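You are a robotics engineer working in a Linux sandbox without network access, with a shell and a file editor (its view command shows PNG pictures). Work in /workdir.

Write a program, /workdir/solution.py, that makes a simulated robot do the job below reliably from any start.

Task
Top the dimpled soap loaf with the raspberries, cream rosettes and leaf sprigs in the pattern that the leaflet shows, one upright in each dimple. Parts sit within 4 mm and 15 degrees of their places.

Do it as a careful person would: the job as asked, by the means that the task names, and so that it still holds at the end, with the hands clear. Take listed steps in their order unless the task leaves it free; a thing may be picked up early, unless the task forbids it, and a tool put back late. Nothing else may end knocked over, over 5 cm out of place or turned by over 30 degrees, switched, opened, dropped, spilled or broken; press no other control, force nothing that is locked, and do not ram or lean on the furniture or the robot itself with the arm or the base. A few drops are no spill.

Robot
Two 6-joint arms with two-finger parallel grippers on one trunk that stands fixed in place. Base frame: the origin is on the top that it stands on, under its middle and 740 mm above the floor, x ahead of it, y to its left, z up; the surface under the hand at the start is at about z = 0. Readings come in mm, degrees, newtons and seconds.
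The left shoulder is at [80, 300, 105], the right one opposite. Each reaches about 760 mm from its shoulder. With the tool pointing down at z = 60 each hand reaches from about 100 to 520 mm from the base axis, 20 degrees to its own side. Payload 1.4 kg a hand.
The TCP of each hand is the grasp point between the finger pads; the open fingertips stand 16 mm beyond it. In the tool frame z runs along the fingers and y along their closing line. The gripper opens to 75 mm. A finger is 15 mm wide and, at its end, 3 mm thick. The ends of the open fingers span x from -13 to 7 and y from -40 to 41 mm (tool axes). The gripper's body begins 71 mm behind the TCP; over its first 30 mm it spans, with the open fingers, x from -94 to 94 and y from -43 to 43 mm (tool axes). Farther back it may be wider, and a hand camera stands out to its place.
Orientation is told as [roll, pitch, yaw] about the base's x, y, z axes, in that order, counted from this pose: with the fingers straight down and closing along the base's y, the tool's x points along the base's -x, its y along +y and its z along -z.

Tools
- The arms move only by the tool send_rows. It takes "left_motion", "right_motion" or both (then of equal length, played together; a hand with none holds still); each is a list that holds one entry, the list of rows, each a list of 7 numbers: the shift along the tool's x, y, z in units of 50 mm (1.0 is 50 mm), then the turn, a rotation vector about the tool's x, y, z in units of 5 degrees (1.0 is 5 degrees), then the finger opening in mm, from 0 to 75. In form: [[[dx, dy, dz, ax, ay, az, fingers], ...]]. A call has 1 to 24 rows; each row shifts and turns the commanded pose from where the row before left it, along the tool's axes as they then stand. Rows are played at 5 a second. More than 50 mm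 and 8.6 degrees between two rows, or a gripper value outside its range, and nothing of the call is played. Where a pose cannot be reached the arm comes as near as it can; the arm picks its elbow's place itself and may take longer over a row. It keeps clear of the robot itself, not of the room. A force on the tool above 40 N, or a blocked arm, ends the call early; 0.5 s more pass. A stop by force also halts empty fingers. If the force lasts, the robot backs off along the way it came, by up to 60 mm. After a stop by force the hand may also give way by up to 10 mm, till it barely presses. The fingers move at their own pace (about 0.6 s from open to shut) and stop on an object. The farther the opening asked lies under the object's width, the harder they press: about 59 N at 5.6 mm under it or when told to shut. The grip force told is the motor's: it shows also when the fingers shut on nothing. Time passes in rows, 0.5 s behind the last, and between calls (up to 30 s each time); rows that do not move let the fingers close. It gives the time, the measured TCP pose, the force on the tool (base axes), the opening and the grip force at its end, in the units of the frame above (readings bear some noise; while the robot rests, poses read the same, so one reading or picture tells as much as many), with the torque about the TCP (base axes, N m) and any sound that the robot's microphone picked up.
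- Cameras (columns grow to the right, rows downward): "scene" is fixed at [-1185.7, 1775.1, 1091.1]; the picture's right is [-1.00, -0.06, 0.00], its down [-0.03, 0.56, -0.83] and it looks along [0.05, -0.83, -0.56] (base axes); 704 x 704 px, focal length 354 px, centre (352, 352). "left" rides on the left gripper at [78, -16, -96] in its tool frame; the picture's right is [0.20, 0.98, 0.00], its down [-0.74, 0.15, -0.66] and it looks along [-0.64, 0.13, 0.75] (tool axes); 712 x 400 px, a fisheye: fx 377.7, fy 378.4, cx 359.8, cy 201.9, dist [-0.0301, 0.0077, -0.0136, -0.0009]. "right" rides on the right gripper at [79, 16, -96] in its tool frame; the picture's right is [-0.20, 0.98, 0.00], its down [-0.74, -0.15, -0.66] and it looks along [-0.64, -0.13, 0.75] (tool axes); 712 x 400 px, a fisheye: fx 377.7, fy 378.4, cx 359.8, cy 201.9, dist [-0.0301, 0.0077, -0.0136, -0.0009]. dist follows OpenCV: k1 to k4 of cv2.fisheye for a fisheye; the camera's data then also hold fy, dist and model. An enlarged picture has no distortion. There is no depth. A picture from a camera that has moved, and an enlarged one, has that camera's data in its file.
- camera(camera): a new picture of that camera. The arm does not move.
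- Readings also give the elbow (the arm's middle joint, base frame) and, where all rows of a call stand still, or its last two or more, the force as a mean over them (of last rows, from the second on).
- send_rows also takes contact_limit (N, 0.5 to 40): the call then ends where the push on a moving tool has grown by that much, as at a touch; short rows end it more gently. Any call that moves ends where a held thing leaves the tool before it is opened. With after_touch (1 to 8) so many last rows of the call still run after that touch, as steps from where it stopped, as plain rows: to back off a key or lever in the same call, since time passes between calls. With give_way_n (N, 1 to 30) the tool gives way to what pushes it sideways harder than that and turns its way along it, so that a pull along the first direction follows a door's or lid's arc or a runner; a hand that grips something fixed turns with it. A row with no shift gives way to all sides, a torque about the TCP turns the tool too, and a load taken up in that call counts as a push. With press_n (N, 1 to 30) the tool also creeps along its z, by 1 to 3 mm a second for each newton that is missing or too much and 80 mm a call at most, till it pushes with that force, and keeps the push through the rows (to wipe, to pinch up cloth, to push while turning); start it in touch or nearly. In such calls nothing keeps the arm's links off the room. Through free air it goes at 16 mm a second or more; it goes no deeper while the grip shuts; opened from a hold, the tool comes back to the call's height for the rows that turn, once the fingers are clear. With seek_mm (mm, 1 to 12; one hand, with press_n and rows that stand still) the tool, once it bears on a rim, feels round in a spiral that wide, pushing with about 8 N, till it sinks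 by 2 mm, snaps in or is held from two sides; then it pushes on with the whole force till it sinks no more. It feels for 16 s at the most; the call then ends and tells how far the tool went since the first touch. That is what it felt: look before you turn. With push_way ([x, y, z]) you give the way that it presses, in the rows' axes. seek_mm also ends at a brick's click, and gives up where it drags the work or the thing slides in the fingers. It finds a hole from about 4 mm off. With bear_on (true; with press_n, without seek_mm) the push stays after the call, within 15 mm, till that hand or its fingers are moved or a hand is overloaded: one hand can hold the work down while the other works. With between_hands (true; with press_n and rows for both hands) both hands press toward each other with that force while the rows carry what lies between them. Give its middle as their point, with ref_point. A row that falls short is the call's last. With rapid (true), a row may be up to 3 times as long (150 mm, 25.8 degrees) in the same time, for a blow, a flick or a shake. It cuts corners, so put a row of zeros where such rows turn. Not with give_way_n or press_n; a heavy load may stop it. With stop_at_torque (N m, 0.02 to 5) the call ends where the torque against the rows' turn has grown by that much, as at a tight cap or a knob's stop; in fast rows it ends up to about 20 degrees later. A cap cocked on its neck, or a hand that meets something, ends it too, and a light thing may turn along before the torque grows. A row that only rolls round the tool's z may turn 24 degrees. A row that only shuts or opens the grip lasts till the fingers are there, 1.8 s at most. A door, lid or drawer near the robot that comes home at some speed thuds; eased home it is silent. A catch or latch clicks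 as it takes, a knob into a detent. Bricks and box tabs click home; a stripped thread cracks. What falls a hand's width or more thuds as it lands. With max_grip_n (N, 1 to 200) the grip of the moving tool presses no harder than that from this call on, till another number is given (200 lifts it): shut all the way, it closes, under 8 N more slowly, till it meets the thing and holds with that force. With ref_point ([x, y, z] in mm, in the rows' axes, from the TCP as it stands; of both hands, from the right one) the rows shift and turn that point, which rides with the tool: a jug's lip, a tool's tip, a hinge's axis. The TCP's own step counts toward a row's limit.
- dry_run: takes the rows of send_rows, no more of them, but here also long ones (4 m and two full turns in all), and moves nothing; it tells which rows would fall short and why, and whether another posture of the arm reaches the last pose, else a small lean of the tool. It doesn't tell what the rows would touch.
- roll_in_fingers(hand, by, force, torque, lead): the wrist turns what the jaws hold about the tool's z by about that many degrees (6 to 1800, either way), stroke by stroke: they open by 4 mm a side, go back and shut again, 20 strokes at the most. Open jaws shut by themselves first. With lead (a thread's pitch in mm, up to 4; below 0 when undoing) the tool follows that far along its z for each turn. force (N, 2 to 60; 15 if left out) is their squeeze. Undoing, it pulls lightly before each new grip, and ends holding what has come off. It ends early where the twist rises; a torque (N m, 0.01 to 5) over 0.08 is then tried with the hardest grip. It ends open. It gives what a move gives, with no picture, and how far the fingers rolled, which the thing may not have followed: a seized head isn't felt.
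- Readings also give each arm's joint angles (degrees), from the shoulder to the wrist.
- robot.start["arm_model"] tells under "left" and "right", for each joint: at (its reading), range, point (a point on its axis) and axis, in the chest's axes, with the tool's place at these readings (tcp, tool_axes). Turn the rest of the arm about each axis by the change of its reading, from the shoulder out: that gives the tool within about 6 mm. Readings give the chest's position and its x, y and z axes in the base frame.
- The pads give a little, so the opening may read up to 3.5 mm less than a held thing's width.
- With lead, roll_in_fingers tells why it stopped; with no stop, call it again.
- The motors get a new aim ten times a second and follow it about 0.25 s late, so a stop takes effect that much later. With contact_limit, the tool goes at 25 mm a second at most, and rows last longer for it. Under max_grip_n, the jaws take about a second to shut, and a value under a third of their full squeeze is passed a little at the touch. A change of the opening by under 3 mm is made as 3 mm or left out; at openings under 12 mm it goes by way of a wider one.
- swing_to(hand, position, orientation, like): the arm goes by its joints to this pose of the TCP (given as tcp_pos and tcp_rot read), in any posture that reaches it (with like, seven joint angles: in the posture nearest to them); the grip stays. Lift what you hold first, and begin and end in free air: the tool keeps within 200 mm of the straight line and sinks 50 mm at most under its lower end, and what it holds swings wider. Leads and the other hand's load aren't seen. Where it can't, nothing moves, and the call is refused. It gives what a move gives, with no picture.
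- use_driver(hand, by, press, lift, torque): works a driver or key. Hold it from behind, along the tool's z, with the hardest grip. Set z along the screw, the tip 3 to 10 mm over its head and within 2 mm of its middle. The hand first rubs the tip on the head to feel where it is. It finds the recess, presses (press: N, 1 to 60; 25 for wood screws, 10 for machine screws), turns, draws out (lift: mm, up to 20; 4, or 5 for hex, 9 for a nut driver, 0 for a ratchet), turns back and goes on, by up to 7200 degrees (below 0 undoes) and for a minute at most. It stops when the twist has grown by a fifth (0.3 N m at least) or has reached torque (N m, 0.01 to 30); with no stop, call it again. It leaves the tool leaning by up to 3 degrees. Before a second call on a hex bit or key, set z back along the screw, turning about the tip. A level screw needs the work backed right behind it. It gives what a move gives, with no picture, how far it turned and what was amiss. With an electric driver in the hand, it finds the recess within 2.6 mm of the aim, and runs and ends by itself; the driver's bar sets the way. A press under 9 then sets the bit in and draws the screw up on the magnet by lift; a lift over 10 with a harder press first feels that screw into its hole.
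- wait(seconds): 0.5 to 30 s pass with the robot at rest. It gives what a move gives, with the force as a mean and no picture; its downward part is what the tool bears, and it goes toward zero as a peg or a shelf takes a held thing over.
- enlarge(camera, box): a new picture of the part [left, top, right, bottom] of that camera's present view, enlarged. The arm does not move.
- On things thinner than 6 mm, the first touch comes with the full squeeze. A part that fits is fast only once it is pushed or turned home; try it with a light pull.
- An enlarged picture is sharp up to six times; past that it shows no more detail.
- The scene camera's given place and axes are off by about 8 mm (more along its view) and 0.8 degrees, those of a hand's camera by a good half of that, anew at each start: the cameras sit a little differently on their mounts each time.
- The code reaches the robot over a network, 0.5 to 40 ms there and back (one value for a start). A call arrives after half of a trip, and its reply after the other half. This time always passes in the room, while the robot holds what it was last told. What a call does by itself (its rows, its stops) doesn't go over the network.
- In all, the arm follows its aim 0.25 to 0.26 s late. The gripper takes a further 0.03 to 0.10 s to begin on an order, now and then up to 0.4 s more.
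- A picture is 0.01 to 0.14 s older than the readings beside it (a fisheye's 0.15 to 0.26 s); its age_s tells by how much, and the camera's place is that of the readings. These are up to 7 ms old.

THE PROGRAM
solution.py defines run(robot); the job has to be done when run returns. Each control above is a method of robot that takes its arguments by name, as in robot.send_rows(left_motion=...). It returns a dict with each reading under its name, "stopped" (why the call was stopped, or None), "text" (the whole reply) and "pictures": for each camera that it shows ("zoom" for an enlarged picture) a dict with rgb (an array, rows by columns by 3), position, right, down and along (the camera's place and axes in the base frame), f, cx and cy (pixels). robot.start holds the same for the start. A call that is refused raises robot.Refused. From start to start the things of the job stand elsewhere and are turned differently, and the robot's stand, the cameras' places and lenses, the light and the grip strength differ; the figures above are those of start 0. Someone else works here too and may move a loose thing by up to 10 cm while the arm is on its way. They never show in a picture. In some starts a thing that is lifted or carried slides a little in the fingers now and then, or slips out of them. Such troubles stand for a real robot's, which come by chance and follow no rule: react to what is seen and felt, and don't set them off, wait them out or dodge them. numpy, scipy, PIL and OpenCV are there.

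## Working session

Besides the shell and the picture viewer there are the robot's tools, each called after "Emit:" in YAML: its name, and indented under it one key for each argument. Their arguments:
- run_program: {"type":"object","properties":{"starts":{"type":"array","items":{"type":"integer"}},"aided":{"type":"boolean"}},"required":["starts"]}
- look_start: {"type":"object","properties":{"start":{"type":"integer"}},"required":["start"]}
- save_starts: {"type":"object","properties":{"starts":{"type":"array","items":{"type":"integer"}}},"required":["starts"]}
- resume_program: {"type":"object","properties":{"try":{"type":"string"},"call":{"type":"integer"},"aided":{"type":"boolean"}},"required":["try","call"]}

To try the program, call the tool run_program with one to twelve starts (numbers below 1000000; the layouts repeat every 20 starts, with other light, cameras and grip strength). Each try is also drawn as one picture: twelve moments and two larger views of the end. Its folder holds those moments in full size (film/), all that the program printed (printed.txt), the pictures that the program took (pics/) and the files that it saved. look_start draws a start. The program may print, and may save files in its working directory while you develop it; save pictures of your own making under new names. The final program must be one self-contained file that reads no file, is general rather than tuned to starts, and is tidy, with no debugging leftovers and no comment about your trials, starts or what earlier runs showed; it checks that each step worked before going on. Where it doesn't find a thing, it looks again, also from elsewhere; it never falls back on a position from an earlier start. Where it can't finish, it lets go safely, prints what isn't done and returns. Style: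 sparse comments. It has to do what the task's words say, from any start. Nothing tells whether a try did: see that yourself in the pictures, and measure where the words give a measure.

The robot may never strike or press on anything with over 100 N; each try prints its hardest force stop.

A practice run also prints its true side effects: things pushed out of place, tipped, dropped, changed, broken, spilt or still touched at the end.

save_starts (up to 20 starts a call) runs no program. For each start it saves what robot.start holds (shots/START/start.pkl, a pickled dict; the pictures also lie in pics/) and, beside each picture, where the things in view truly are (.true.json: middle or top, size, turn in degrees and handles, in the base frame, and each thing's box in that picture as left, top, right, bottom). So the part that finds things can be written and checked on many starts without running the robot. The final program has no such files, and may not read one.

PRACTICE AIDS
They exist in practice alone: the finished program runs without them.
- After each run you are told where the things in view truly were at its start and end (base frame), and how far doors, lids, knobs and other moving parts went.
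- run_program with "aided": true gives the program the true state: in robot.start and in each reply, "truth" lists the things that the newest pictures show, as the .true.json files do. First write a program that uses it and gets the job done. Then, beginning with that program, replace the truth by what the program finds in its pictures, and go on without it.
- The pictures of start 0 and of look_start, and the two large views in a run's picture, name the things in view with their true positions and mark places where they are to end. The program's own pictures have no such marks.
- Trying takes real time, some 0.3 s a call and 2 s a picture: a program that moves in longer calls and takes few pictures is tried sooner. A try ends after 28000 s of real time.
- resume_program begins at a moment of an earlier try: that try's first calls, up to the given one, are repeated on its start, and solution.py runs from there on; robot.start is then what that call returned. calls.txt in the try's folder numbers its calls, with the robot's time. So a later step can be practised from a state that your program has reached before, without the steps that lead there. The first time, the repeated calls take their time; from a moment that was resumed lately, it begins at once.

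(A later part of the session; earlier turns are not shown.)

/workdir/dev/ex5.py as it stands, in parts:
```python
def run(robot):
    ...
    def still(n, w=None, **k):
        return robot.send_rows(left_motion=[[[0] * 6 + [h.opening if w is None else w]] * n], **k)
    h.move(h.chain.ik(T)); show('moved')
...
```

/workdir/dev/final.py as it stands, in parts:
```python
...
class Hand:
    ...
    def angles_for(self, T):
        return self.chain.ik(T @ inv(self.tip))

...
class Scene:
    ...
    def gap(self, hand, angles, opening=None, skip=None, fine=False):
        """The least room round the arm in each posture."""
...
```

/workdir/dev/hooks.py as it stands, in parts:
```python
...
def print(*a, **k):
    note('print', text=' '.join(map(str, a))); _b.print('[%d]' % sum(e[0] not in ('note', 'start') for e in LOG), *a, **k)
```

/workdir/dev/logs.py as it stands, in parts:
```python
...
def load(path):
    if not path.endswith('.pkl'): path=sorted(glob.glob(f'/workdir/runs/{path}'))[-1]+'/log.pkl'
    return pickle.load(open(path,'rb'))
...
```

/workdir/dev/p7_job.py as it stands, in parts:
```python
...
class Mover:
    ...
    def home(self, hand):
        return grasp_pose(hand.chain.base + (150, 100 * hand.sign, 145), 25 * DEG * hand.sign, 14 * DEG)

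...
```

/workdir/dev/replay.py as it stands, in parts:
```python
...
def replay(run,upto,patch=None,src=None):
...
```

```bash
cd /workdir/dev && cat p7_job.py
```

```text
# ---------------------------------------------------------------- getting about

CARRY_Z = 120
OPEN, WIDE = 29, 75


class Mover:
    def __init__(self, robot):
        self.hands = []
        self.hands += [Hand(robot, side, self.hands) for side in ("left", "right")]
        self.scene = Scene(self.hands)
        random = np.random.default_rng(0).uniform((-90, -35, 30, -20, -65, -112), (90, 50, 130, 98, 65, 112), (12000, 6)) * DEG
        self.postures = {}
        for hand in self.hands:
            T = hand.chain.fk(random)
            useful = (T[:, 2, 3] > 130) & (T[:, 0, 3] > 100) & (np.abs(T[:, 1, 3]) < 470) & (T[:, 2, 2] < -0.3)
            self.postures[hand] = random[useful & (hand.chain.slack(random) > 7)]

    def margin(self, hand):
        return 6 if hand.sightings > 4 else 20

    def above(self, hand, T):
        """The pose straight above, as near carrying height as the arm gets."""
        poses = np.array([raised(T, dz) for dz in np.arange(max(CARRY_Z - T[2, 3], 0), -0.1, -6)])
        return poses[np.argmax(hand.slack(hand.angles_for(poses)) > 1)]

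    def rise(self, hand):
        """The way up to carrying height, as a list that is empty if the hand is there."""
        T = self.above(hand, hand.pose)
        return [T] if T[2, 3] > hand.pose[2, 3] + 4 and hand.slack(hand.angles_for(T)) > 0 else []

    def route(self, hand, goal, detours=120):
        """Clear waypoints from where the hand is to these joint angles, or None."""
        def clear(a, b):
            gaps = self.scene.gap(hand, np.linspace(a, b, 24))
            return gaps.min() >= min(self.margin(hand), gaps[0] - 1, gaps[-1] - 1)

        rise = self.rise(hand)
        start = hand.angles_for(rise[0]) if rise else hand.angles
        if clear(start, goal):
            return rise + [goal]
        arches = (start + goal) / 2 + np.outer([4, 8, 14, 22], (0, -DEG, 0, 0, 0, 0))
        vias = self.postures[hand]
        vias = np.r_[arches, vias[np.argsort(norm(vias - start) + norm(vias - goal))[:detours]]]
        for via in vias[(self.scene.gap(hand, vias) > self.margin(hand)) & (hand.slack(vias) > 2)]:
            if clear(start, via) and clear(via, goal):
                return rise + [via, goal]
        return None

    def travel(self, hand, goal):
        way = self.route(hand, hand.angles_for(goal))
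        if way is None:
            raise Mishap(f"the {hand.side} hand finds no clear way")
        hand.move(*way)

    def home(self, hand):
        return grasp_pose(hand.chain.base + (150, 100 * hand.sign, 145), 25 * DEG * hand.sign, 14 * DEG)

    def park(self, hand):
        if np.abs(hand.angles - hand.angles_for(self.home(hand))).max() > 8 * DEG:
            self.travel(hand, self.home(hand))

    def employ(self, hand):
        for other in self.hands:
            if other is not hand:
                self.park(other)


# ---------------------------------------------------------------- looking

class Watcher(Mover):
    def __init__(self, robot):
        super().__init__(robot)
        self.calibration = Calibration(self.hands)
        self.visits = {hand: np.zeros(len(self.postures[hand])) for hand in self.hands}
        self.glimpse = None

    def draw_back(self, hand):
        p = hand.pose[:3, 3]
        hand.move(grasp_pose((min(p[0] - 60, 290), p[1], max(p[2], 135)), 0, 12 * DEG), hand.angles_for(self.home(hand)))

    def get_ready(self, hand):
        """Measures where the camera sits behind its fingers, and its colour cast."""
        for attempt in range(4):
            hand.move(hand.angles_for(grasp_pose(hand.chain.base + (190, 0, 145), (25 * attempt - 30) * DEG * hand.sign, 12 * DEG)))
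            pictures = []
            for opening in (18, 45, WIDE):
                hand.grip(opening)
                pictures.append(hand.look())
            fit = fit_fingers(pictures)
            if fit.share() > 0.65:
                hand.camera.mount = inv(fit.T) @ hand.camera.mount
                hand.camera.cast += white_balance(pictures[-1])
                hand.ready = True
                return self.park(hand)
        raise Mishap(f"the {hand.side} camera doesn't make out its fingers")

    def quality(self, camera, free, eyes, spots, face=UP, distance=320):
        """How well each spot is seen from each of these camera poses, from 0 to 1."""
        V = spots - eyes[:, None, :3, 3]
        seen = np.minimum(sample(free, camera.project(V @ eyes[:, :3, :3])) / 25, 1)
        steep = np.clip((-unit(V) @ face - 0.45) / 0.4, 0, 1)
        near = np.clip(2 - norm(V) / distance, 0, 1)
        if not self.scene.loaf.lost and spots[0, 2] < 40:
            for z in (45, RIM_Z):
                crossing = spots + V * ((z - spots[:, 2]) / np.minimum(V[..., 2], -1))[..., None]
                seen *= box_gap(apply(inv(self.scene.loaf.T), crossing), OUTER, 100) > 10
        return seen * steep * near

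    def sight(self, hand, picture, landmark):
        """Whether the picture shows the landmark where it was or where it has been moved to."""
        scene, before, add = self.scene, landmark.T, partial(self.calibration.add, hand, picture, landmark)
        robot, tall = scene.robot_bodies(hand), scene.tall_bodies()
        screens = robot if landmark is scene.loaf else robot + tall
        riders = [p for p in scene.parts() if landmark.under(p.middle) and p.on_loaf == (landmark is scene.loaf)]

        def fit_at(guess, known):
            bodies = [apply(guess @ inv(before), part.body()) for part in riders]
            return landmark.fit(picture, picture.free(screens + bodies), guess, known)

        def fits():
            if not landmark.lost and hand.sightings > 3:
                spots = apply(before, grid(*np.outer(landmark.half, np.linspace(-1, 1, 7)), [landmark.top]))
                free = picture.free(screens)
                if np.mean(sample(free, picture.project(spots)) > 3) > 0.15 and norm(spots - picture.eye[:3, 3]).min() < 400:
                    yield fit_at(before, True), False
                if np.mean(self.quality(hand.camera, free, picture.eye[None], spots) > 0.1) < 0.2:
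                    return
            for guess in landmark.guesses(picture, picture.free(screens + tall[:not scene.card.lost])):
                fit = fit_at(landmark.nearest_turn(guess), False)
                if before is not None:
                    yield fit, False
                yield fit, True

        if not any(fit is not None and add(fit.T, fit.information, new) for fit, new in fits()):
            return False
        for part in riders:
            part.T = landmark.T @ inv(before) @ part.T
        return True

    def look(self, hand, at=None):
        """A picture that knows which landmarks it shows; the nearest of them sets the hand's pose.

        When looking at a point on a landmark, only that one counts.
        """
        picture, scene = hand.look(), self.scene
        landmarks = [scene.loaf] + scene.trays * (hand.sightings > 3)
        landmarks = [m for m in landmarks if at is not None and m.under(at)] or landmarks
        landmarks.sort(key=lambda m: -np.inf if m.lost else -box_gap(apply(inv(m.T), picture.hand[:3, 3]), m.half, m.top))
        picture.shows = [landmark for landmark in landmarks if self.sight(hand, picture, landmark)]
        if scene.card.lost and hand.sightings > 2:
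            stand, scene.pattern, glimpse = read_leaflet(picture)
            self.glimpse = self.glimpse if glimpse is None else glimpse
            if stand is not None:
                self.calibration.add(hand, picture, scene.card, stand, np.zeros((6, 6)), True)
        return picture

    def survey(self, spots, wanted, distance=320, face=UP, hands=None, variety=0.5):
        """Takes the picture that shows most of the wanted spots, and lowers the wish for those."""
        choices = []
        for hand in hands or [h for h in self.hands if h.held is None]:
            free = cv2.distanceTransform(1 - hand.camera.blind(WIDE), cv2.DIST_L2, 3)
            eyes = hand.chain.fk(self.postures[hand]) @ hand.camera.mount
            merit = self.quality(hand.camera, free, eyes, spots, face, distance) @ wanted
            merit *= variety ** self.visits[hand] * (1 - 0.04 * norm(self.postures[hand] - hand.angles))
            choices += [(merit[i], hand, i) for i in np.argsort(-merit)[:600]]
        for _, hand, i in sorted(choices, key=lambda choice: -choice[0]):
            goal = self.postures[hand][i]
            if self.scene.gap(hand, goal, WIDE) > self.margin(hand) + 5 and hand.slack(goal) > 3:
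                self.employ(hand)
                hand.opening = hand.opening if self.rise(hand) else WIDE
                way = self.route(hand, goal, 25)
                if way:
                    break
        else:
            raise Mishap("there is no place to look from")
        self.visits[hand] += np.exp(-norm(self.postures[hand] - goal) ** 2 / 0.6)
        hand.move(*way)
        if hand.opening != WIDE:
            hand.grip(WIDE)
        picture = self.look(hand)
        wanted *= 1 - 0.85 * self.quality(hand.camera, picture.free(), picture.eye[None], spots, face, distance)[0]
        return hand, picture

    def table_spots(self, z):
        """Places all over the table, with a weight that is highest ahead of the robot."""
        spots = grid(np.arange(60, 661, 50), np.arange(-525, 526, 50), [z])
        return spots, np.exp(-((spots[:, 0] - 270) / 280) ** 2 - (spots[:, 1] / 600) ** 2)

    def find_loaf(self):
        spots, wanted = self.table_spots(SOAP_Z)
        wanted *= np.exp(-(spots[:, 1] / 250) ** 2)
        for _ in range(12):
            if not self.scene.loaf.lost:
                return
            self.survey(spots, wanted, 380)
        raise Mishap("the loaf is not to be seen")

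    def calibrate(self, hand):
        """Looks at the loaf from all sorts of postures."""
        for k in range(16):
            if hand.sightings >= 8:
                return
            spots = apply(self.scene.loaf.T, grid((-160, -80, 0, 80, 160), (-45, 45), [SOAP_Z]))
            self.survey(spots, np.ones(len(spots)), (300, 190)[k % 2], hands=[hand], variety=0.25)
        raise Mishap(f"the {hand.side} camera doesn't make out the loaf")

    def find_leaflet(self):
        spots = grid((450, 550), np.arange(-400, 401, 50), (100, 200))
        wanted = np.ones(len(spots))
        for k in range(14):
            if not self.scene.card.lost:
                return
            if self.glimpse is None or k % 3 == 2:
                self.survey(spots, wanted, 450, unit(np.array([-2, 0, 1])))
            else:
                ahead = unit(self.glimpse * (1, 1, 0))
                across = np.outer(np.arange(-200, 201, 50), np.cross(UP, ahead))
                field = np.concatenate([self.glimpse + across + k * (0.5 * ahead + UP) for k in (-55, 0, 55)])
                self.survey(field, np.ones(len(field)), 400, unit(UP - 2 * ahead))
        raise Mishap("the leaflet can't be read")

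    def locate(self, picture, part, screens=(), spread=STANDING):
        """The part's pose near where it is thought to be, or None."""
        eye = picture.eye[:3, 3]
        nearer = [p.body() for p in self.scene.parts() if 15 < norm(p.middle - part.middle) < 70 and norm(p.middle - eye) < norm(part.middle - eye)]
        fit = fit_part(picture, picture.free([*screens, *nearer]), part.kind, part.T, spread)
        return fit.T if fit is not None and fit.share(least=35 if screens else 15) > 0.55 else None

    def note_parts(self, hand, picture):
        """Brings the list of parts on the trays and the table up to date."""
        scene = self.scene
        screens = scene.tall_bodies() + scene.robot_bodies(hand)
        free = picture.free(screens)
        for part in [p for p in scene.loose if not p.on_loaf]:
            seen = self.quality(hand.camera, free, picture.eye[None], part.middle[None])[0, 0] > 0.6
            if seen and kind_at(picture, free, part.T) != part.kind:
                scene.loose.remove(part)
        for kind, T in spot_parts(picture, free, TRAY_Z):
            T = self.locate(picture, Part(kind, raised(T, scene.floor(T[:3, 3]) - TRAY_Z)), screens)
            if T is not None and scene.fixed_gap(T[:3, 3] + 20 * UP) > 5:
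                same = [p for p in scene.loose if norm(p.T[:3, 3] - T[:3, 3]) < 17]
                if same:
                    same[0].kind, same[0].T = kind, T
                else:
                    scene.loose.append(Part(kind, T))

    def missing(self):
        """The kinds of which fewer parts are known than the pattern needs."""
        known = [part.kind for part in self.scene.parts()] + [hand.held.kind for hand in self.hands if hand.held]
        return [kind for kind in range(3) if known.count(kind) < self.scene.pattern.count(kind)]

    def find_parts(self, looks, near=None):
        spots, wanted = self.table_spots(12)
        if near is not None:
            wanted = np.exp(-(norm((spots - near)[:, :2]) / 90) ** 2)
        for _ in range(looks):
            if self.missing():
                self.note_parts(*self.survey(spots, wanted))


# ---------------------------------------------------------------- the job

GRASP_Z = 4.3
TILTS = np.array([-20, -10, 0, 10, 20, 28]) * DEG
TURNS = np.arange(-110, 111, 10) * DEG
NO_WAY = -50


def grip_with(tilt):
    """A part's pose in a hand that holds it at this tilt."""
    return inv(grasp_pose((GRASP_Z + 2.5 * abs(np.sin(tilt))) * UP, 0, tilt))


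class Job(Watcher):
    def __init__(self, robot):
        super().__init__(robot)
        self.failed, self.dropped = [], None

    def site(self, goal):
        """A goal is a dimple's number or a pose on the table."""
        return self.scene.seat(goal) if isinstance(goal, int) else goal

    def hold(self, hand, T, grip):
        """The merit and the pose of the best way to have a part at T when it sits at grip in the hand."""
        out = T[:2, 3] - hand.chain.base[:2]
        heading = np.arctan2(*(-inv(grip)[1::-1, 0]))
        G = shift(*T[:3, 3]) @ turn(2, np.arctan2(out[1], out[0]) + TURNS - heading) @ inv(grip)
        angles = hand.angles_for(np.array([raised(G, dz) for dz in (0, 12, 40, max(45, 90 - T[2, 3]))]))
        slack = hand.slack(angles[:3]).min(0)
        if not np.any(slack > 2):
            return 2 * NO_WAY, None
        G, angles, turns, slack = G[slack > 2], angles[:, slack > 2], TURNS[slack > 2], slack[slack > 2]
        low = ~(hand.slack(angles[3]) > 1)
        angles[3, low] = angles[2, low]
        middle = apply(T, 10 * UP)
        room = self.scene.gap(hand, angles, OPEN, middle, fine=True).min(0)
        eyes = (raised(G, 20) @ hand.camera.mount)[:, :3, 3]
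        sight = T[:3, 3] + np.arange(15, 130, 8)[:, None, None] * unit(eyes - T[:3, 3])
        view = np.minimum(self.scene.part_gap(sight, middle), self.scene.fixed_gap(sight + 6 * UP)).min(0)
        merit = np.minimum(room, 4) - 1.2 * np.abs(turns) + 0.2 * np.minimum(view, 8) + 0.3 * np.minimum(slack, 8) - 2 * low
        for F in self.failed:
            merit -= 3 * ((norm((G - F)[:, :3, 3]) < 12) & (norm((G - F)[:, :3, 1]) < 0.5))
        merit[room < 0] = 2 * NO_WAY
        return merit.max(), G[merit.argmax()]

    def plan(self, parts, goal):
        """The best way to take one of the parts to a goal with one hand: hand, part and grasp, or None."""
        ways = []
        for hand, tilt in product(self.hands, TILTS):
            merit = self.hold(hand, self.site(goal), grip_with(tilt))[0] - 0.1 * abs(tilt / DEG - 2)
            if merit > NO_WAY:
                ways.append((merit, hand, grip_with(tilt)))
        best = NO_WAY, None
        for k, part in enumerate(parts):
            for merit, hand, grip in ways:
                if merit + 8 - k > best[0]:
                    taking, grasp = self.hold(hand, part.T, grip)
                    best = max(best, (merit + taking - k, (hand, part, grasp)), key=lambda way: way[0])
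        return best[1]

    def vacant(self, but=None):
        scene = self.scene
        others = [p.middle for p in scene.parts() if p is not but]
        return [i for i in range(len(DIMPLES)) if all(norm(scene.seat(i)[:3, 3] + 10 * UP - p) > 23 for p in others)]

    def clearings(self, near):
        """Free places on the table, those near a point first."""
        scene = self.scene
        spots = grid(np.arange(130, 451, 40), np.arange(-420, 421, 40), [25])
        free = (scene.fixed_gap(spots, 60) > 55) & (scene.part_gap(spots - 15 * UP) > 40)
        for tray in scene.trays:
            free &= tray.lost or box_gap(apply(inv(tray.T), spots), tray.half, 99) > 25
        return [shift(x, y, 0) for x, y, _ in sorted(spots[free], key=lambda spot: norm(spot - near))]

    def choose(self):
        """The next hand, part, grasp and goal; a dimple beyond a hand's reach is served by way of another place."""
        scene = self.scene
        for part in scene.loose:
            if part.on_loaf:
                goals = [i for i in self.vacant(part) if scene.pattern[i] == part.kind]
                for goal in sorted(goals, key=lambda i: norm(scene.seat(i)[:3, 3] - part.middle)) + self.clearings(part.middle)[:8]:
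                    if way := self.plan([part], goal):
                        return *way, goal
        for kind in (RASPBERRY, ROSETTE, LEAF):
            parts = sorted((p for p in scene.loose if p.kind == kind), key=lambda p: min(norm(p.middle - h.chain.base) for h in self.hands))
            goals = [i for i in self.vacant() if scene.pattern[i] == kind]
            for goal in sorted(goals, key=lambda i: -norm(scene.seat(i)[:3, 3] - parts[-1].middle)) if parts else ():
                if way := self.plan(parts, goal):
                    return *way, goal
                vias = sorted(self.vacant(), key=lambda i: abs(scene.seat(i)[1, 3]))[:3] + self.clearings((200, 0, 0))[:6]
                for via in vias:
                    if self.plan([Part(kind, self.site(via))], goal) and (way := self.plan(parts, via)):
                        return *way, via
        return None

    def pick(self, hand, part, grasp):
        scene, name, planned = self.scene, NAMES[part.kind], part.middle
        self.employ(hand)
        hand.opening = OPEN if not self.rise(hand) else hand.opening
        self.failed.append(grasp)
        self.travel(hand, self.above(hand, grasp))
        if hand.opening != OPEN:
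            hand.grip(OPEN)
        for height, allowed in ((36, 8), (24, 4)):
            picture = self.look(hand, planned)
            self.note_parts(hand, picture)
            T = self.locate(picture, part)
            if T is not None:
                part.T = T
            if part not in scene.loose or norm(part.middle - planned) > 12 or (T is None and height < 36):
                scene.loose = [p for p in scene.loose if p is not part or T is not None]
                raise Mishap(f"a {name} is not where it was")
            G = shift(*(part.middle - planned)) @ grasp
            if scene.gap(hand, hand.angles_for(np.array([G, raised(G, 20)])), OPEN, part.middle, fine=True).min() < -1.5:
                raise Mishap(f"there is no room round a {name}")
            hand.reach(raised(G, height), allowed / 3, 3, 3)
        for attempt in range(3):
            if attempt:
                hand.grip(OPEN)
            hand.reach(G, 1.3, 1.0, 3)
            hand.grip(0)
            if hand.pose[2, 3] < G[2, 3] + 2:
                break
        if not 12 < hand.width < 25:
            raise Mishap(f"the fingers missed a {name}")
        self.failed.pop()
        scene.loose.remove(part)
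        hand.held = Part(part.kind, inv(hand.pose) @ part.T)
        hand.held.T[1, 3] = 0
        self.measure_grip(hand, part.T[2, 3])
        hand.move(raised(hand.pose, 28), pace=15)

    def measure_grip(self, hand, floor):
        """Sees where the part sits between the fingers while it still stands on its floor."""
        picture = self.look(hand, hand.pose[:3, 3])
        T = hand.pose @ hand.held.T
        standing = shift(*T[:2, 3], floor) @ turn(2, stand_of(hand.pose)[2])
        T = self.locate(picture, Part(hand.held.kind, standing), spread=(1.0, 0.2, *STANDING[2:]))
        hand.held.T = inv(hand.pose) @ (standing if T is None else T)

    def check_grip(self, hand, picture):
        held = hand.held
        if hand.width < 10:
            raise Mishap(f"a {NAMES[held.kind]} slipped out")
        return fit_part(picture, picture.free(), held.kind, picture.hand @ held.T, (1.5, 0.3, 1.5, *STANDING[3:]))

    def carry(self, hand, goal):
        """Brings the held part over its goal, or else over another free place. Returns that and the part's turn there."""
        scene = self.scene
        for _ in range(5):
            self.find_loaf()
            vacant = self.vacant()
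            others = sorted(vacant, key=lambda i: scene.pattern[i] != hand.held.kind) + self.clearings(hand.pose[:3, 3])
            for goal in [goal] * (goal is not None) + others:
                merit, G = self.hold(hand, self.site(goal), hand.held.T)
                if merit > NO_WAY:
                    break
            else:
                raise Mishap(f"there is no place for a {NAMES[hand.held.kind]}")
            stand, turned = scene.loaf.stand, inv(self.site(goal)) @ G @ hand.held.T
            self.employ(hand)
            self.travel(hand, self.above(hand, G))
            picture = self.look(hand, G[:3, 3])
            self.check_grip(hand, picture)
            scene.loaf.lost = isinstance(goal, int) and scene.loaf not in picture.shows
            if not scene.loaf.lost and scene.loaf.stand == stand:
                return goal, turned
        raise Mishap("the loaf can't be made out from above the dimple")

    def lower(self, hand, G):
        """Sets the held part down, or as near to that as the fingertips may go."""
        hand.reach(raised(G, DIMPLE_DEPTH + 1.5), 0.7, 1.3, 6)
        if G[2, 3] > 60:
            G = raised(G, max(0, SOAP_Z - apply(G, finger_corners(hand.width, [0]))[..., 2].min()))
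        for depth in (0, 1.2):
            hand.move(raised(G, -depth), pace=8, learn=0)
            if hand.pose[2, 3] < G[2, 3] + 1.2:
                return

    def place(self, hand, goal):
        scene, kind = self.scene, hand.held.kind
        goal, turned = self.carry(hand, goal)
        hand.reach(raised(self.site(goal) @ turned @ inv(hand.held.T), 11), 1.5, 2, 2)
        self.check_grip(hand, self.look(hand, self.site(goal)[:3, 3]))
        self.lower(hand, self.site(goal) @ turned @ inv(hand.held.T))
        hand.grip(hand.width + 7)
        hand.held = None
        part = Part(kind, self.site(goal))
        if isinstance(goal, int) and scene.pattern[goal] == kind:
            scene.topped.add(goal)
        else:
            scene.loose.append(part)
        hand.move(raised(hand.pose, 32), pace=15)
        picture = self.look(hand, part.middle)
        if kind_at(picture, picture.free(), self.site(goal)) != kind:
            print("the part isn't seen in its place")

    def inspect(self):
        spots = apply(self.scene.loaf.T, DIMPLES)
        wanted = np.ones(len(spots))
        for k in range(10):
            self.survey(spots, wanted, 170, variety=0.4)

    def recover(self):
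        for hand in self.hands:
            if hand.width < 12 or (hand.held is None and hand.opening < OPEN):
                self.dropped = self.dropped if hand.held is None else hand.pose[:3, 3]
                hand.held = None
                hand.grip(OPEN)

    def advance(self):
        """Does the next thing that is needed; False once there is none."""
        scene = self.scene
        self.recover()
        for hand in self.hands:
            if hand.held is not None:
                self.place(hand, None)
        for hand in self.hands:
            if not hand.ready:
                self.get_ready(hand)
        self.find_loaf()
        for hand in self.hands:
            self.calibrate(hand)
        self.find_leaflet()
        if len(scene.topped) == len(DIMPLES):
            return self.inspect()
        if self.dropped is not None:
            near, self.dropped = self.dropped, None
            self.find_parts(3, near)
        step = self.choose()
        if step is None:
            self.find_parts(8)
            step = self.choose()
        if step is None:
            raise Mishap("no part can be brought to its dimple")
        hand, part, grasp, goal = step
        self.pick(hand, part, grasp)
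        self.place(hand, goal)
        return True

    def work(self):
        for hand in self.hands:
            self.draw_back(hand)
        mishaps = 0
        for _ in range(70):
            try:
                if not self.advance():
                    break
                mishaps = 0
            except Mishap as mishap:
                print(mishap)
                mishaps += 1
                if mishaps > 3:
                    break
        for hand in self.hands:
            self.park(hand)


def run(robot):
    Job(robot).work()
```

```bash
cd /workdir/dev && cat hooks.py rec.py replay.py a1.py d1.py d2.py lib.py pv.py sub.py
```

```text
# ---- development only: what the job saw and did
import builtins as _b
REC = [None]
def _wrap(owner, name, after):
    old = owner[name] if isinstance(owner, dict) else getattr(owner, name)
    def new(*a, **k):
        r = old(*a, **k); after(r, *a, **k); return r
    if isinstance(owner, dict): owner[name] = new
    else: setattr(owner, name, new)
def _enter(owner, name, before):
    old = getattr(owner, name)
    def new(*a, **k):
        before(*a, **k); return old(*a, **k)
    setattr(owner, name, new)
def _stack():
    import sys; f = sys._getframe(); out = []
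    while f:
        n = f.f_code.co_name
        if n not in ('new', '_stack', '<lambda>', 'run', 'work', '<module>') and n[0] != '_' and f.f_globals is globals(): out.append(n)
        f = f.f_back
    return '<'.join(out)
JOB = [None]
def _scene():
    s = JOB[0].scene
    return dict(loaf=s.loaf.T, card=s.card.T, trays=[t.T for t in s.trays], topped={i: s.pattern[i] for i in s.topped}, pattern=s.pattern, loose=[(p.kind, p.T) for p in s.loose], stands=len(JOB[0].calibration.stands))
def _looked(p, hand):
    p.index = len(LOG) - 1
    note('look', side=hand.side, pose=p.hand, q=hand.q, play=hand.play, w=hand.width, mount=hand.camera.mount, cast=hand.camera.cast.copy(), errors=hand.errors,
         held=None if hand.held is None else (hand.held.kind, hand.held.T), scene=_scene(), where=_stack(), others=[(h.side, h.angles) for h in JOB[0].hands])
def _name(m):
    s = JOB[0].scene
    return 'loaf' if m is s.loaf else 'card' if m is s.card else 'tray%d' % s.trays.index(m)
def _added(ok, c, h, p, m, T, info, new=False):
    note('add', ok=ok, name=_name(m), new=new, misfit=c.misfit, T=m.T, fit=T, info=info, hand=p.hand, model=h.chain.fk(h.angles) @ twist(h.errors[3]), sighting=c.sightings[-1][1:] if ok else None)
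    if new and ok and len(c.stands) > len(c.landmarks): print('new stand', _name(m), stand_of(m.T).round(1))
_enter(Job, 'work', lambda j: JOB.__setitem__(0, j))
_wrap(Hand, 'look', _looked)
_wrap(Calibration, 'add', _added)
_wrap(Watcher, 'look', lambda p, j, h, *a: note('looked', hand=p.hand, shows=[_name(m) for m in p.shows], scene=_scene()))
_wrap(Hand, 'move', lambda r, h, *g, **k: note('move', side=h.side, goal=g[-1], pose=h.pose, q=h.q, cmd=h.command, bias=h.bias.copy(), where=_stack()))
_wrap(Hand, 'grip', lambda r, h, w: note('grip', side=h.side, to=w, w=h.width, pose=h.pose, where=_stack()))
_wrap(globals(), 'fit_part', lambda r, p, free, kind, guess, *a, **k: 'note_parts' in _stack() or note('part', pic=p.index, kind=kind, guess=guess, eye=p.eye, T=r and r.T, share=r and r.share(), n=r and len(r.found), where=_stack()))
_enter(Job, 'pick', lambda j, h, part, g: note('pick', side=h.side, kind=part.kind, T=part.T, grasp=g))
_enter(Job, 'place', lambda j, h, d, *a: note('place', side=h.side, kind=h.held.kind, dimple=d, grip=h.held.T))
_wrap(Job, 'carry', lambda r, j, h, g: note('carried', goal=r[0], site=j.site(r[0])))
_wrap(Job, 'lower', lambda r, j, h, G, *a: note('lowered', ok=r, G=G, pose=h.pose, held=h.held.T))
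def print(*a, **k):
    note('print', text=' '.join(map(str, a))); _b.print('[%d]' % sum(e[0] not in ('note', 'start') for e in LOG), *a, **k)


# ---- development only: records every call
import pickle as _pk, time as _time, traceback as _tb
LOG = []
def note(tag, **kw): LOG.append(('note', tag, kw))
class Recorder:
    def __init__(s, robot):
        s._r = robot; s.start = robot.start; s.Refused = robot.Refused; s.n = 0; s.truth = robot.start.get('truth')
        LOG.append(('start', {}, s._pack(robot.start)))
    def _pack(s, r):
        d = {k: v for k, v in r.items() if k != 'pictures'}; d['pictures'] = {}
        for c, p in r.get('pictures', {}).items():
            p = dict(p); p['png'] = cv2.imencode('.png', p.pop('rgb'), [cv2.IMWRITE_PNG_COMPRESSION, 1])[1].tobytes(); d['pictures'][c] = p
        return d
    def __getattr__(s, name):
        def call(**kw):
            r = getattr(s._r, name)(**kw); s.n += 1
            if r.get('truth'): s.truth = r['truth']
            LOG.append((name, kw, s._pack(r)))
            return r
        return call
_run = run
def run(robot):
    t0 = _time.time()
    try: _run(Recorder(robot))
    except Exception: _tb.print_exc(file=__import__('sys').stdout)
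    finally:
        _pk.dump(LOG, open('log.pkl', 'wb')); print('real %.0f s, cpu %.0f s, %d entries' % (_time.time() - t0, _time.process_time(), len(LOG)))
"""re-runs a try's own program on its recorded replies, up to a call"""
from logs import *
import types, os
np.set_printoptions(precision=1,suppress=True,linewidth=190,floatmode='fixed',sign=' ')
class Stop(BaseException): pass
class Replay:
    class Refused(Exception): pass
    def __init__(s,L,upto): s.calls=[e for e in L if e[0] not in('note','start')]; s.start=unpack(L[0][2]); s.n=0; s.upto=upto
    def __getattr__(s,name):
        def call(**kw):
            if s.n>=min(s.upto,len(s.calls)): raise Stop
            t,k,r=s.calls[s.n]; assert t==name,(s.n,t,name); s.n+=1
            return unpack(r)
        return call
def replay(run,upto,patch=None,src=None):
    path=sorted(glob.glob('/workdir/runs/'+run))[-1]
    src=src or open(path+'/solution.py').read().split('# ---- development only')[0]
    S=types.ModuleType('S'); exec(compile(src,'sol','exec'),S.__dict__)
    robot=Replay(load(path+'/log.pkl'),upto); job=S.Job(robot); S.Stop=Stop; S.robot=robot
    if patch: patch(S,job)
    try: job.work()
    except Stop: pass
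    return S,job
"""call trace: a1.py RUN from to"""
import sys; from logs import *; from d1 import f,S
L=load(sys.argv[1]); n=0
for t,kw,r in L:
    if t not in('note','start'): n+=1
    if t=='send_rows': last=r
    if not int(sys.argv[2])<=n<=int(sys.argv[3]) or t!='note': continue
    w=r.get('where','').replace('<advance','')[:34]
    if kw=='move':
        g=r['goal']; print(n,r['side'][0],w,f(r['pose'][:3,3]),'miss '+f((r['pose']-g)[:3,3]) if g.ndim==2 else '','F',f(last[r['side']+'_ft_force']),'q',' '.join('%.0f'%v for v in r['q']/S.DEG),'bias',f(r['bias']/S.DEG))
    elif kw=='grip': print(n,w,r['to'],r['w'],f(r['pose'][:3,3]))
    elif kw=='look': lk=r
    elif kw=='looked': print(n,'look',lk['where'].split('<')[1],r['shows'],'jump',f((r['hand']-lk['pose'])[:3,3]))
    elif kw=='part': print(n,'  part',w,r['T'] is not None and (f((r['T']-r['guess'])[:3,3]),round(r['share'],2),r['n']))
    elif kw=='pick': print(n,'PICK',r['side'],r['kind'],f(r['T'][:3,3]))
    elif kw=='print': print(n,'>>',r['text'][:90])
"""one line per pick/place"""
import sys; from logs import *
np.set_printoptions(precision=1,suppress=True,linewidth=220,floatmode='fixed',sign=' ')
from data import build
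S=build('p1_geom.py','p2_camera.py','p3_track.py')
def f(v): return '-' if v is None else '('+' '.join('%4.1f'%x for x in np.ravel(v))+')'
def events(path):
    L=load(path+'/log.pkl'); n=0; big={}; out=[]; cur=None; truth=[]
    for t,kw,r in L:
        if t in('camera','start'):
            for x in r.get('truth') or []:
                if x['size'][0]>60: big.setdefault(x['name'],x)
    for i,(t,kw,r) in enumerate(L):
        if t not in('note','start'): n+=1
        if t in('camera','start'):
            truth=r.get('truth') or []
            for x in truth:
                if x['size'][0]>60: big[x['name']]=x
        if t=='send_rows': last=r
        if t!='note': continue
        if kw=='pick': cur=dict(n=n,side=r['side'],kind=r['kind'],grasp=r['grasp'],low=[],msg=[],inh=[],chk=[]); out.append(cur)
        if cur is None: continue
        if kw=='grip' and r['to']==0: cur.update(w=r['w'],force=last[r['side']+'_gripper_force'],gp=r['pose'])
        if kw=='look': look=r
        if kw=='looked':
            H=r['hand']; sc=r['scene']; ax=S.unit(-H[:3,0]*(1,1,0)); A=np.array([ax,np.cross(S.UP,ax),S.UP])
            name,E=('dimpled soap loaf',sc['loaf']) if H[2,3]>65 else min(zip(('raspberry tray','rosette tray'),sc['trays']),key=lambda v:1e9 if v[1] is None else S.norm(v[1][:3,3]-H[:3,3]))
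            if E is None or name not in big: continue
            x=big[name]; yaw=S.stand_of(E)[2]; step=np.pi/2 if 'berry' in name else np.pi if 'loaf' in name else np.pi/2
            ty=x['yaw']*S.DEG; ty+=step*np.round((yaw-ty)/step)
            W=E@S.inv(S.flat((*x['centre'][:2],ty)))
            parts=[(S.apply(W,y['centre']),y) for y in truth if y['size'][0]<40]
            if not parts: continue
            if look['held'] is not None:
                c,y=min(parts,key=lambda p:S.norm(p[0]-H[:3,3])); est=S.apply(H@look['held'][1],S.UP*y['size'][2]/2)
                if S.norm(c-H[:3,3])<20: cur['inh'].append((look['where'].split('<')[1][:5],A@(c-est),y['tilt'],A@(c-H[:3,3]),look['w']))
            elif 'site' in cur and look['where'].startswith('look<place'):
                c,y=min(parts,key=lambda p:S.norm(p[0]-cur['site'][:3,3]))
                cur['end']=(A@(c-cur['site'][:3,3]))[:2],y['centre'][2],y['tilt']
        if kw=='carried': cur.update(site=r['site'],goal=r['goal'] if isinstance(r['goal'],int) else -1)
        if kw=='lowered':
            H=r['G']; ax=S.unit(-H[:3,0]*(1,1,0)); A=np.array([ax,np.cross(S.UP,ax),S.UP]); cur['low'].append((r['ok'],A@(r['pose']-H)[:3,3]))
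        if kw=='part' and 'check_grip' in r['where']: cur['chk'].append(None if r['T'] is None else (r['T']-r['guess'])[2,3])
        if kw=='print': cur['msg'].append('SLIP' if 'left the tool' in r['text'] else r['text'][-28:])
    return out
def tilt(G): return np.arcsin(G[2,0]*-1)/S.DEG*-1
if __name__=='__main__':
  for path in sorted(glob.glob('/workdir/runs/'+sys.argv[1])):
    print(path)
    for c in events(path):
        if len(sys.argv)>2 and not eval(sys.argv[2]): continue
        print(c['n'],c['side'][0],'RWL'[c['kind']],'t%.0f'%(np.arcsin(-c['grasp'][2,0])/S.DEG),'w',c.get('w'),c.get('force'),' '.join('%s%s/%d'%(w[0],f(e),t) for w,e,t,p,_ in c['inh'][:1]+c['inh'][1:][-1:]),c['inh'] and f(c['inh'][0][3]) or '','d',c.get('goal'),' '.join(f(e) for ok,e in c['low']),'end',c.get('end') and (f(c['end'][0]),*c['end'][1:]),*c['msg'])
"""summary per run: end states and the odd picks"""
from d1 import *
allc=[]
for path in sorted(glob.glob('/workdir/runs/'+sys.argv[1])):
    cs=events(path); allc+=cs; print(path[-12:],len(cs),'picks')
    for c in cs:
        e=c.get('end')
        odd=(e and (e[2]>3 or S.norm(e[0])>3)) or any('place' not in m for m in c['msg'])
        if odd: print('  ',c['n'],c['side'][0],'RWL'[c['kind']],'t%.0f'%(np.arcsin(-c['grasp'][2,0])/S.DEG),'z%.1f'%(c['gp'][2,3]-4) if 'gp' in c else '',' '.join('%s%s/%d'%(w[0],f(e),t) for w,e,t,p,_ in c['inh'][1:][-1:]),' '.join(f(e) for ok,e in c['low']),'end',e and (f(e[0]),*e[1:]),*[m[-12:] for m in c['msg']][:2])
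for k in range(3):
    E=np.array([c['inh'][-1][1] for c in allc if c['kind']==k and len(c['inh'])>1 and c['inh'][-1][0]=='place']); Lw=np.array([c['low'][-1][1] for c in allc if c['kind']==k and c['low']])
    print('RWL'[k],len(E),'in hand',f(np.median(E,0)),f(E.std(0)),'lowered',f(np.median(Lw,0)),f(Lw.std(0)))
from logs import *
from data import build, start_pose
import copy, os
np.set_printoptions(precision=1,suppress=True,linewidth=190,floatmode='fixed',sign=' ')
def looks(S, path):
    """every picture of a run as a dict with a lazily built Picture"""
    L=load(path+'/log.pkl'); start=unpack(L[0][2]); n=0; out=[]; known={}
    cams={s:S.Camera(start['pictures'][s],start_pose(S,start,s)) for s in('left','right')}
    for i,(t,kw,r) in enumerate(L):
        if t not in('note','start'): n+=1
        if t in('camera','start'):
            for x in r.get('truth') or []:
                if x['size'][0]>60: known[x['name']]=x
        if t=='note' and kw=='look':
            d=dict(r,n=n,i=i,reply=L[i-1][2],truth=L[i-1][2].get('truth'),known=dict(known),run=os.path.basename(path),start=start,after=[])
            def pic(d=d):
                c=copy.copy(cams[d['side']]); c.mount=d['mount']; c.cast=d['cast']
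                d['rgb']=unpack(d['reply'])['pictures'][d['side']]['rgb']
                return S.Picture(c,d['rgb'],d['w'],d['pose'])
            d['pic']=pic; out.append(d)
        elif t=='note' and out: out[-1]['after'].append((kw,r))
    for d in out:
        for k,v in known.items(): d['known'].setdefault(k,v)
    return out
def runs(*pats): return [p for pat in pats for p in sorted(glob.glob('/workdir/runs/'+pat))]
def draw(rgb,pic,X,col=(0,255,255)):
    for u in pic.project(X): cv2.circle(rgb,tuple(np.round(u*16).astype(int)),8,col,-1,cv2.LINE_AA,4)
import sys; from logs import *; from view import mosaic
def pics(run):
    L=load(run); n=0; out={}
    for t,kw,r in L:
        if t not in('note','start'): n+=1
        if t in('camera','enlarge'): out[n]=r
    return out
if __name__=='__main__':
    P=pics(sys.argv[1]); ns=[min(P,key=lambda n:abs(n-int(x))) for x in sys.argv[3:]]
    ims=[list(unpack(P[n])['pictures'].values())[0]['rgb'] for n in ns]
    mode=sys.argv[2]
    if mode=='c': mosaic([im[30:260,215:505] for im in ims],min(3,len(ims)),'../pics/v.png',1.8,ns)
    elif mode=='z': mosaic([im[70:210,270:450] for im in ims],min(4,len(ims)),'../pics/v.png',2.2,ns)
    else: mosaic(ims,2,'../pics/v.png',1,ns)
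def sub(f,*pairs):
    s=open(f).read()
    for a,b in zip(pairs[::2],pairs[1::2]):
        assert s.count(a)==1,(f,a,s.count(a)); s=s.replace(a,b)
    open(f,'w').write(s)
```

```bash
cd /workdir/dev && python a1.py 013_start1 0 40 | tail -30; echo; python a1.py 013_start7 254 270 | tail -20; tail -5 ../runs/013_start7/printed.txt; cat logs.py data.py
```

```text
3 l get_ready (250.7 299.2 143.6)  F (-0.6  1.7 -1.2) q -1 -19 97 91 6 29 bias ( 0.0  0.1 -0.0  0.1  0.0  0.1)
4 get_ready 18 17.9 (250.7 298.4 143.3)
6 get_ready 45 45.0 (250.6 298.4 143.4)
8 get_ready 75 75.0 (250.7 298.2 143.5)
10 l travel<park<get_ready (210.2 400.4 144.9)  F ( 1.4  1.5  1.4) q 34 -24 100 89 2 8 bias (-0.0  0.0  0.0  0.0 -0.0  0.1)
11 r get_ready (249.7 -299.8 145.5)  F (-0.3 -2.3  1.3) q 1 -19 97 91 -6 -29 bias (-0.0 -0.0 -0.0  0.1 -0.0 -0.0)
12 get_ready 18 18.1 (249.7 -299.4 145.8)
14 get_ready 45 45.1 (249.7 -299.4 145.9)
16 get_ready 75 75.0 (249.7 -299.3 145.9)
18 r travel<park<get_ready (209.5 -398.5 143.9)  F ( 0.3  0.5  0.2) q -34 -24 100 89 -2 -8 bias ( 0.0 -0.2  0.1  0.0 -0.1 -0.0)
19 l survey<find_loaf (278.0 115.5 359.9)  F ( 0.4  1.4 -1.6) q -10 -33 89 68 37 -95 bias (-0.1 -0.0 -0.1  0.1 -0.0  0.1)
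20 look survey ['loaf'] jump (-0.1 -0.9  9.3)
22 l survey<calibrate (215.5 68.2 269.9)  F ( 0.2  1.0 -0.6) q -88 -19 86 93 -39 93 bias (-0.2  0.1 -0.0  0.1 -0.0 -0.1)
23 look survey ['loaf'] jump ( 1.2  0.2  0.2)
25 l survey<calibrate (264.8  1.8 158.0)  F (-2.6  1.3 -3.1) q -45 -7 93 70 7 -109 bias (-0.1  0.1  0.0  0.1 -0.0 -0.1)
26 look survey ['loaf'] jump (-1.3 -0.5  3.5)
27 l survey<calibrate (211.0 -139.0 290.3)  F ( 0.5  1.1 -1.3) q -72 19 33 94 -16 -102 bias (-0.1 -0.1  0.2  0.0  0.0 -0.1)
28 look survey ['loaf'] jump (-0.5  0.1 -1.7)
29 l survey<calibrate (154.4 28.1 146.0)  F (-0.3 -0.6 -0.5) q -59 8 75 94 19 0 bias (-0.1 -0.0  0.1  0.0 -0.1 -0.2)
30 look survey ['loaf'] jump ( 0.6 -0.5 -1.9)
31 l survey<calibrate (215.9 69.4 223.8)  F (-2.7  0.1 -1.5) q -17 -7 97 88 61 -45 bias (-0.2 -0.1  0.2 -0.1 -0.1 -0.3)
32 look survey ['loaf'] jump ( 0.3 -0.0  3.5)
34 l survey<calibrate (196.9 -85.4 202.4)  F ( 0.1 -0.5  0.4) q -77 -18 110 34 -1 111 bias (-0.2 -0.1  0.1  0.0 -0.0 -0.3)
35 look survey ['loaf'] jump (-0.9  0.9 -4.1)
36 l survey<calibrate (335.9  6.3 330.0)  F ( 0.0  2.1 -1.6) q -73 8 64 73 -61 78 bias (-0.1 -0.1  0.0  0.0  0.0 -0.2)
37 look survey ['loaf'] jump (-0.4 -0.5  3.8)
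37 >> the left hand finds no clear way
37 >> the left hand finds no clear way
37 >> the left hand finds no clear way
37 >> the left hand finds no clear way

254 look place ['loaf'] jump ( 0.4  0.3 -0.3)
254   part check_grip<place ('(-0.1  0.0  0.0)', np.float64(0.95), 37)
255 l reach<lower<place (139.8 160.1 82.0) miss (-0.4 -0.2 -0.2) F ( 0.7 -0.3  2.7) q -60 -15 109 85 1 -2 bias (-0.1 -0.1 -0.0  0.1  0.2 -0.1)
256 l lower<place (140.4 160.0 77.1) miss ( 0.2 -0.4 -0.0) F ( 0.9 -0.8  2.4) q -59 -14 110 83 1 -2 bias (-0.1 -0.1 -0.0  0.1  0.2 -0.1)
257 place 26.4 26.4 (140.1 160.3 76.9)
258 l place (141.7 158.6 109.6) miss ( 1.5 -1.7  0.8) F ( 0.8  0.1 -1.2) q -59 -14 103 91 1 -1 bias (-0.1 -0.0 -0.2  0.1  0.2 -0.0)
259 look place ['loaf'] jump ( 0.2 -0.5 -0.0)
260 recover 29 29.6 (141.8 158.6 109.7)
260 PICK left 1 (168.4 -195.1  4.0)
261 l travel<pick ( nan  nan  nan)  F (-0.2  1.5  1.1) q -77 nan nan nan 1 -2 bias (-0.1  nan  nan  nan  0.2 -0.2)
262 look pick [] jump ( nan  nan  nan)
  File "solution.py", line 611, in <genexpr>
    xs, ys = (np.arange(c - 420, c + 420, cell) for c in picture.eye[:2, 3])
              ~~~~~~~~~^^^^^^^^^^^^^^^^^^^^^^^^
ValueError: arange: cannot compute length
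[262] real 1041 s, cpu 21 s, 723 entries
import pickle, glob, cv2, numpy as np
def load(path):
    if not path.endswith('.pkl'): path=sorted(glob.glob(f'/workdir/runs/{path}'))[-1]+'/log.pkl'
    return pickle.load(open(path,'rb'))
def unpack(r):
    r=dict(r); r['pictures']={c:dict(p,rgb=cv2.imdecode(np.frombuffer(p['png'],np.uint8),1)) for c,p in r['pictures'].items()}
    return r
from logs import *
import numpy as np
def survey(S, pat):
    """yields dicts: start, side, tag, q, way, w, data, truth"""
    out=[]
    for path in sorted(glob.glob(f'/workdir/runs/{pat}')):
        L=load(path+'/log.pkl'); start=unpack(L[0][2]); st=path.split('/')[-1]; things={}
        for t,kw,r in L:
            if t in('camera','start'):
                for x in r.get('truth',[]): things[(x['name'],tuple(x['centre']))]=x
        for i,(t,kw,r) in enumerate(L):
            if t=='camera':
                k=L[i-1][2]
                out.append(dict(run=st,start=start,side=k['side'],tag=k['tag_'],q=k['q'],way=k['way'],w=k['w'],data=unpack(r)['pictures'][k['side']],truth=r.get('truth'),things=list(things.values())))
    return out
def old(S,pat='004_start*'):
    out=[]
    for path in sorted(glob.glob(f'/workdir/runs/{pat}')):
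        L=pickle.load(open(path+'/log.pkl','rb')); start=L[0][1]; prev={}; way={}
        for t,r,k in L[1:]:
            side=k['side']; rd=k['read']; c=S.Chain(start,side)
            q=c.ik(S.pose(S.Rotation.from_euler('xyz',rd[side+'_tcp_rot'],degrees=True).as_matrix(),rd[side+'_tcp_pos'])@S.DOWN@S.TIP)
            way[side]=np.clip(way.get(side,0)+(q-prev.get(side,q))/(0.15*S.DEG),-1,1); prev[side]=q
            if side in r['pictures']: out.append(dict(run=path.split('/')[-1],start=start,side=side,tag=t,q=q,way=way[side],w=rd[side+'_grip_width'],data=r['pictures'][side],truth=r.get('truth'),things=r.get('truth')))
    return out
def start_pose(S,start,side): return S.pose(S.Rotation.from_euler('xyz',start[side+'_tcp_rot'],degrees=True).as_matrix(),start[side+'_tcp_pos'])@S.DOWN@S.TIP
def build(*files):
    import types
    m=types.ModuleType('S'); src=''.join(open('/workdir/dev/'+f).read() for f in files); open('/tmp/built.py','w').write(src)
    exec(compile(src,'/tmp/built.py','exec'),m.__dict__); return m
```

```bash
cd /workdir/dev && cat > /tmp/x.py <<'E'
from replay import *
L=load('013_start7'); calls=[e for e in L if e[0] not in('note','start')]
for n in (259,260):
    print({k:v for k,v in calls[n][2].items() if k.startswith('left') or k=='stopped'}); print(calls[n][2]['text'][:300])
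for t,kw,r in L[-12:]:
    if t=='note' and kw in('move','pick'): print(kw,{k:(v if k not in('goal','cmd','q') else np.degrees(v)) for k,v in r.items()})
print(np.round(calls[260][1]['left_motion'][0],2))
S,job=replay('013_start1',999,lambda S,job:None)
h=job.hands[0]; sc=job.scene
print(np.degrees(h.angles), sc.gap(h,h.angles), sc.card.lost, sc.loaf.T)
g=h.angles_for(job.home(h)); print(np.degrees(g), sc.gap(h,np.linspace(h.angles,g,24)))
E
PYTHONPATH=. python /tmp/x.py
```

```text
Traceback (most recent call last):
  File "/tmp/x.py", line 1, in <module>
    from replay import *
  File "/workdir/dev/replay.py", line 2, in <module>
    from logs import *
  File "/workdir/dev/logs.py", line 1, in <module>
    import pickle, glob, cv2, numpy as np
ModuleNotFoundError: No module named 'cv2'
```

```bash
cd /workdir/dev && echo $PYTHONPATH; cp /tmp/x.py x.py; python x.py
```

```text
{'stopped': None, 'left_tcp_pos': [141.0, 156.3, 126.9], 'left_tcp_rot': [-0.9, -0.6, -57.8], 'left_ft_force': [-0.4, 0.1, -0.5], 'left_mean force': [-0.37, 0.05, -0.65], 'left_moment': [0.01, 0.0, -0.03], 'left_grip_width': 29.6, 'left_gripper_force': 0.2, 'left_joint angles': [59.3, -14.4, 0.0, 116.6, 77.2, 89.1, 1.5], 'left_elbow': [37.0, 338.9, 360.9], "left joints allow a turn about the tool's z of": [130.0, -130.0]}
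time_s: 454.0
left_tcp_pos: [141.0, 156.3, 126.9]
left_tcp_rot: [-0.9, -0.6, -57.8]
left_ft_force: [-0.4, 0.1, -0.5]
left_mean force: [-0.37, 0.05, -0.65]
left_moment: [0.01, 0.0, -0.03]
left_grip_width: 29.6
left_gripper_force: 0.2
left_joint angles: [59.3, -14.4, 0.0, 116.6, 77.2, 89.1, 1.5]
left_
{'stopped': None, 'left_tcp_pos': [165.3, -190.0, 145.3], 'left_tcp_rot': [-1.9, -21.5, -74.8], 'left_ft_force': [-0.2, 1.5, 1.1], 'left_moment': [0.02, 0.0, 0.0], 'left_grip_width': 29.6, 'left_gripper_force': 0.1, 'left_joint angles': [77.3, 56.5, 0.0, 15.2, 86.8, 89.0, 2.3], 'left_elbow': [113.0, 66.0, 251.0], "left joints allow a turn about the tool's z of": [120.0, -120.0]}
time_s: 458.0
left_tcp_pos: [165.3, -190.0, 145.3]
left_tcp_rot: [-1.9, -21.5, -74.8]
left_ft_force: [-0.2, 1.5, 1.1]
left_moment: [0.02, 0.0, 0.0]
left_grip_width: 29.6
left_gripper_force: 0.1
left_joint angles: [77.3, 56.5, 0.0, 15.2, 86.8, 89.0, 2.3]
left_elbow: [113.0, 66.0, 251.0]
right_tcp_pos
pick {'side': 'left', 'kind': 1, 'T': array([[   1.0,    0.0,    0.0,  168.4],
       [  -0.0,    1.0,    0.0, -195.1],
       [  -0.0,   -0.0,    1.0,    4.0],
       [   0.0,    0.0,    0.0,    1.0]]), 'grasp': array([[  -0.2,    1.0,    0.1,  168.4],
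       [   0.9,    0.2,   -0.3, -195.1],
       [  -0.3,    0.0,   -0.9,    9.2],
       [   0.0,    0.0,    0.0,    1.0]])}
move {'side': 'left', 'goal': array([-77.5,  55.1,   6.6,  98.0,   0.5,   0.1]), 'pose': array([[ nan,  nan,  nan,  nan],
       [ nan,  nan,  nan,  nan],
       [ nan,  nan,  nan,  nan],
       [ nan,  nan,  nan,  nan]]), 'q': array([-77.3,   nan,   nan,   nan,   1.0,  -2.4]), 'cmd': array([-77.4,  54.6,   6.2,  97.7,   1.1,  -1.9]), 'bias': array([-0.0,  nan,  nan,  nan,  0.0, -0.0]), 'where': 'travel<pick<advance'}
[[-0.0  0.0 -0.1 -0.0  0.1 -0.0 29.0]
 [-0.0  0.0 -0.0 -0.0  0.0 -0.0 29.0]
 [-0.2 -0.1 -0.1  0.0 -0.1  0.1 29.0]
 [-0.5 -0.1 -0.2  0.0 -0.3  0.2 29.0]
 [-0.6 -0.1 -0.2  0.0 -0.3  0.3 29.0]
 [-0.6 -0.2 -0.1  0.0 -0.3  0.3 29.0]
 [-0.6 -0.2 -0.0  0.1 -0.3  0.3 29.0]
 [-0.6 -0.2  0.0  0.1 -0.3  0.3 29.0]
 [-0.6 -0.2  0.1  0.1 -0.3  0.3 29.0]
 [-0.5 -0.2  0.1  0.1 -0.3  0.3 29.0]
 [-0.5 -0.2  0.2  0.1 -0.3  0.3 29.0]
 [-0.5 -0.2  0.2  0.1 -0.3  0.3 29.0]
 [-0.4 -0.2  0.3  0.1 -0.3  0.3 29.0]
 [-0.3 -0.3  0.3  0.1 -0.3  0.3 29.0]
 [-0.2 -0.2  0.2  0.1 -0.2  0.2 29.0]
 [-0.1 -0.1  0.1  0.0 -0.1  0.1 29.0]
 [-0.0 -0.0  0.0  0.0 -0.0  0.0 29.0]]
the left hand finds no clear way
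the left hand finds no clear way
the left hand finds no clear way
the left hand finds no clear wayTraceback (most recent call last):
  File "/workdir/dev/x.py", line 8, in <module>
    S,job=replay('013_start1',999,lambda S,job:None)
          ~~~~~~^^^^^^^^^^^^^^^^^^^^^^^^^^^^^^^^^^^^
  File "/workdir/dev/replay.py", line 21, in replay
    try: job.work()
         ~~~~~~~~^^
  File "sol", line 1445, in work
  File "sol", line 989, in park
  File "sol", line 981, in travel
S.Mishap: the left hand finds no clear way
```

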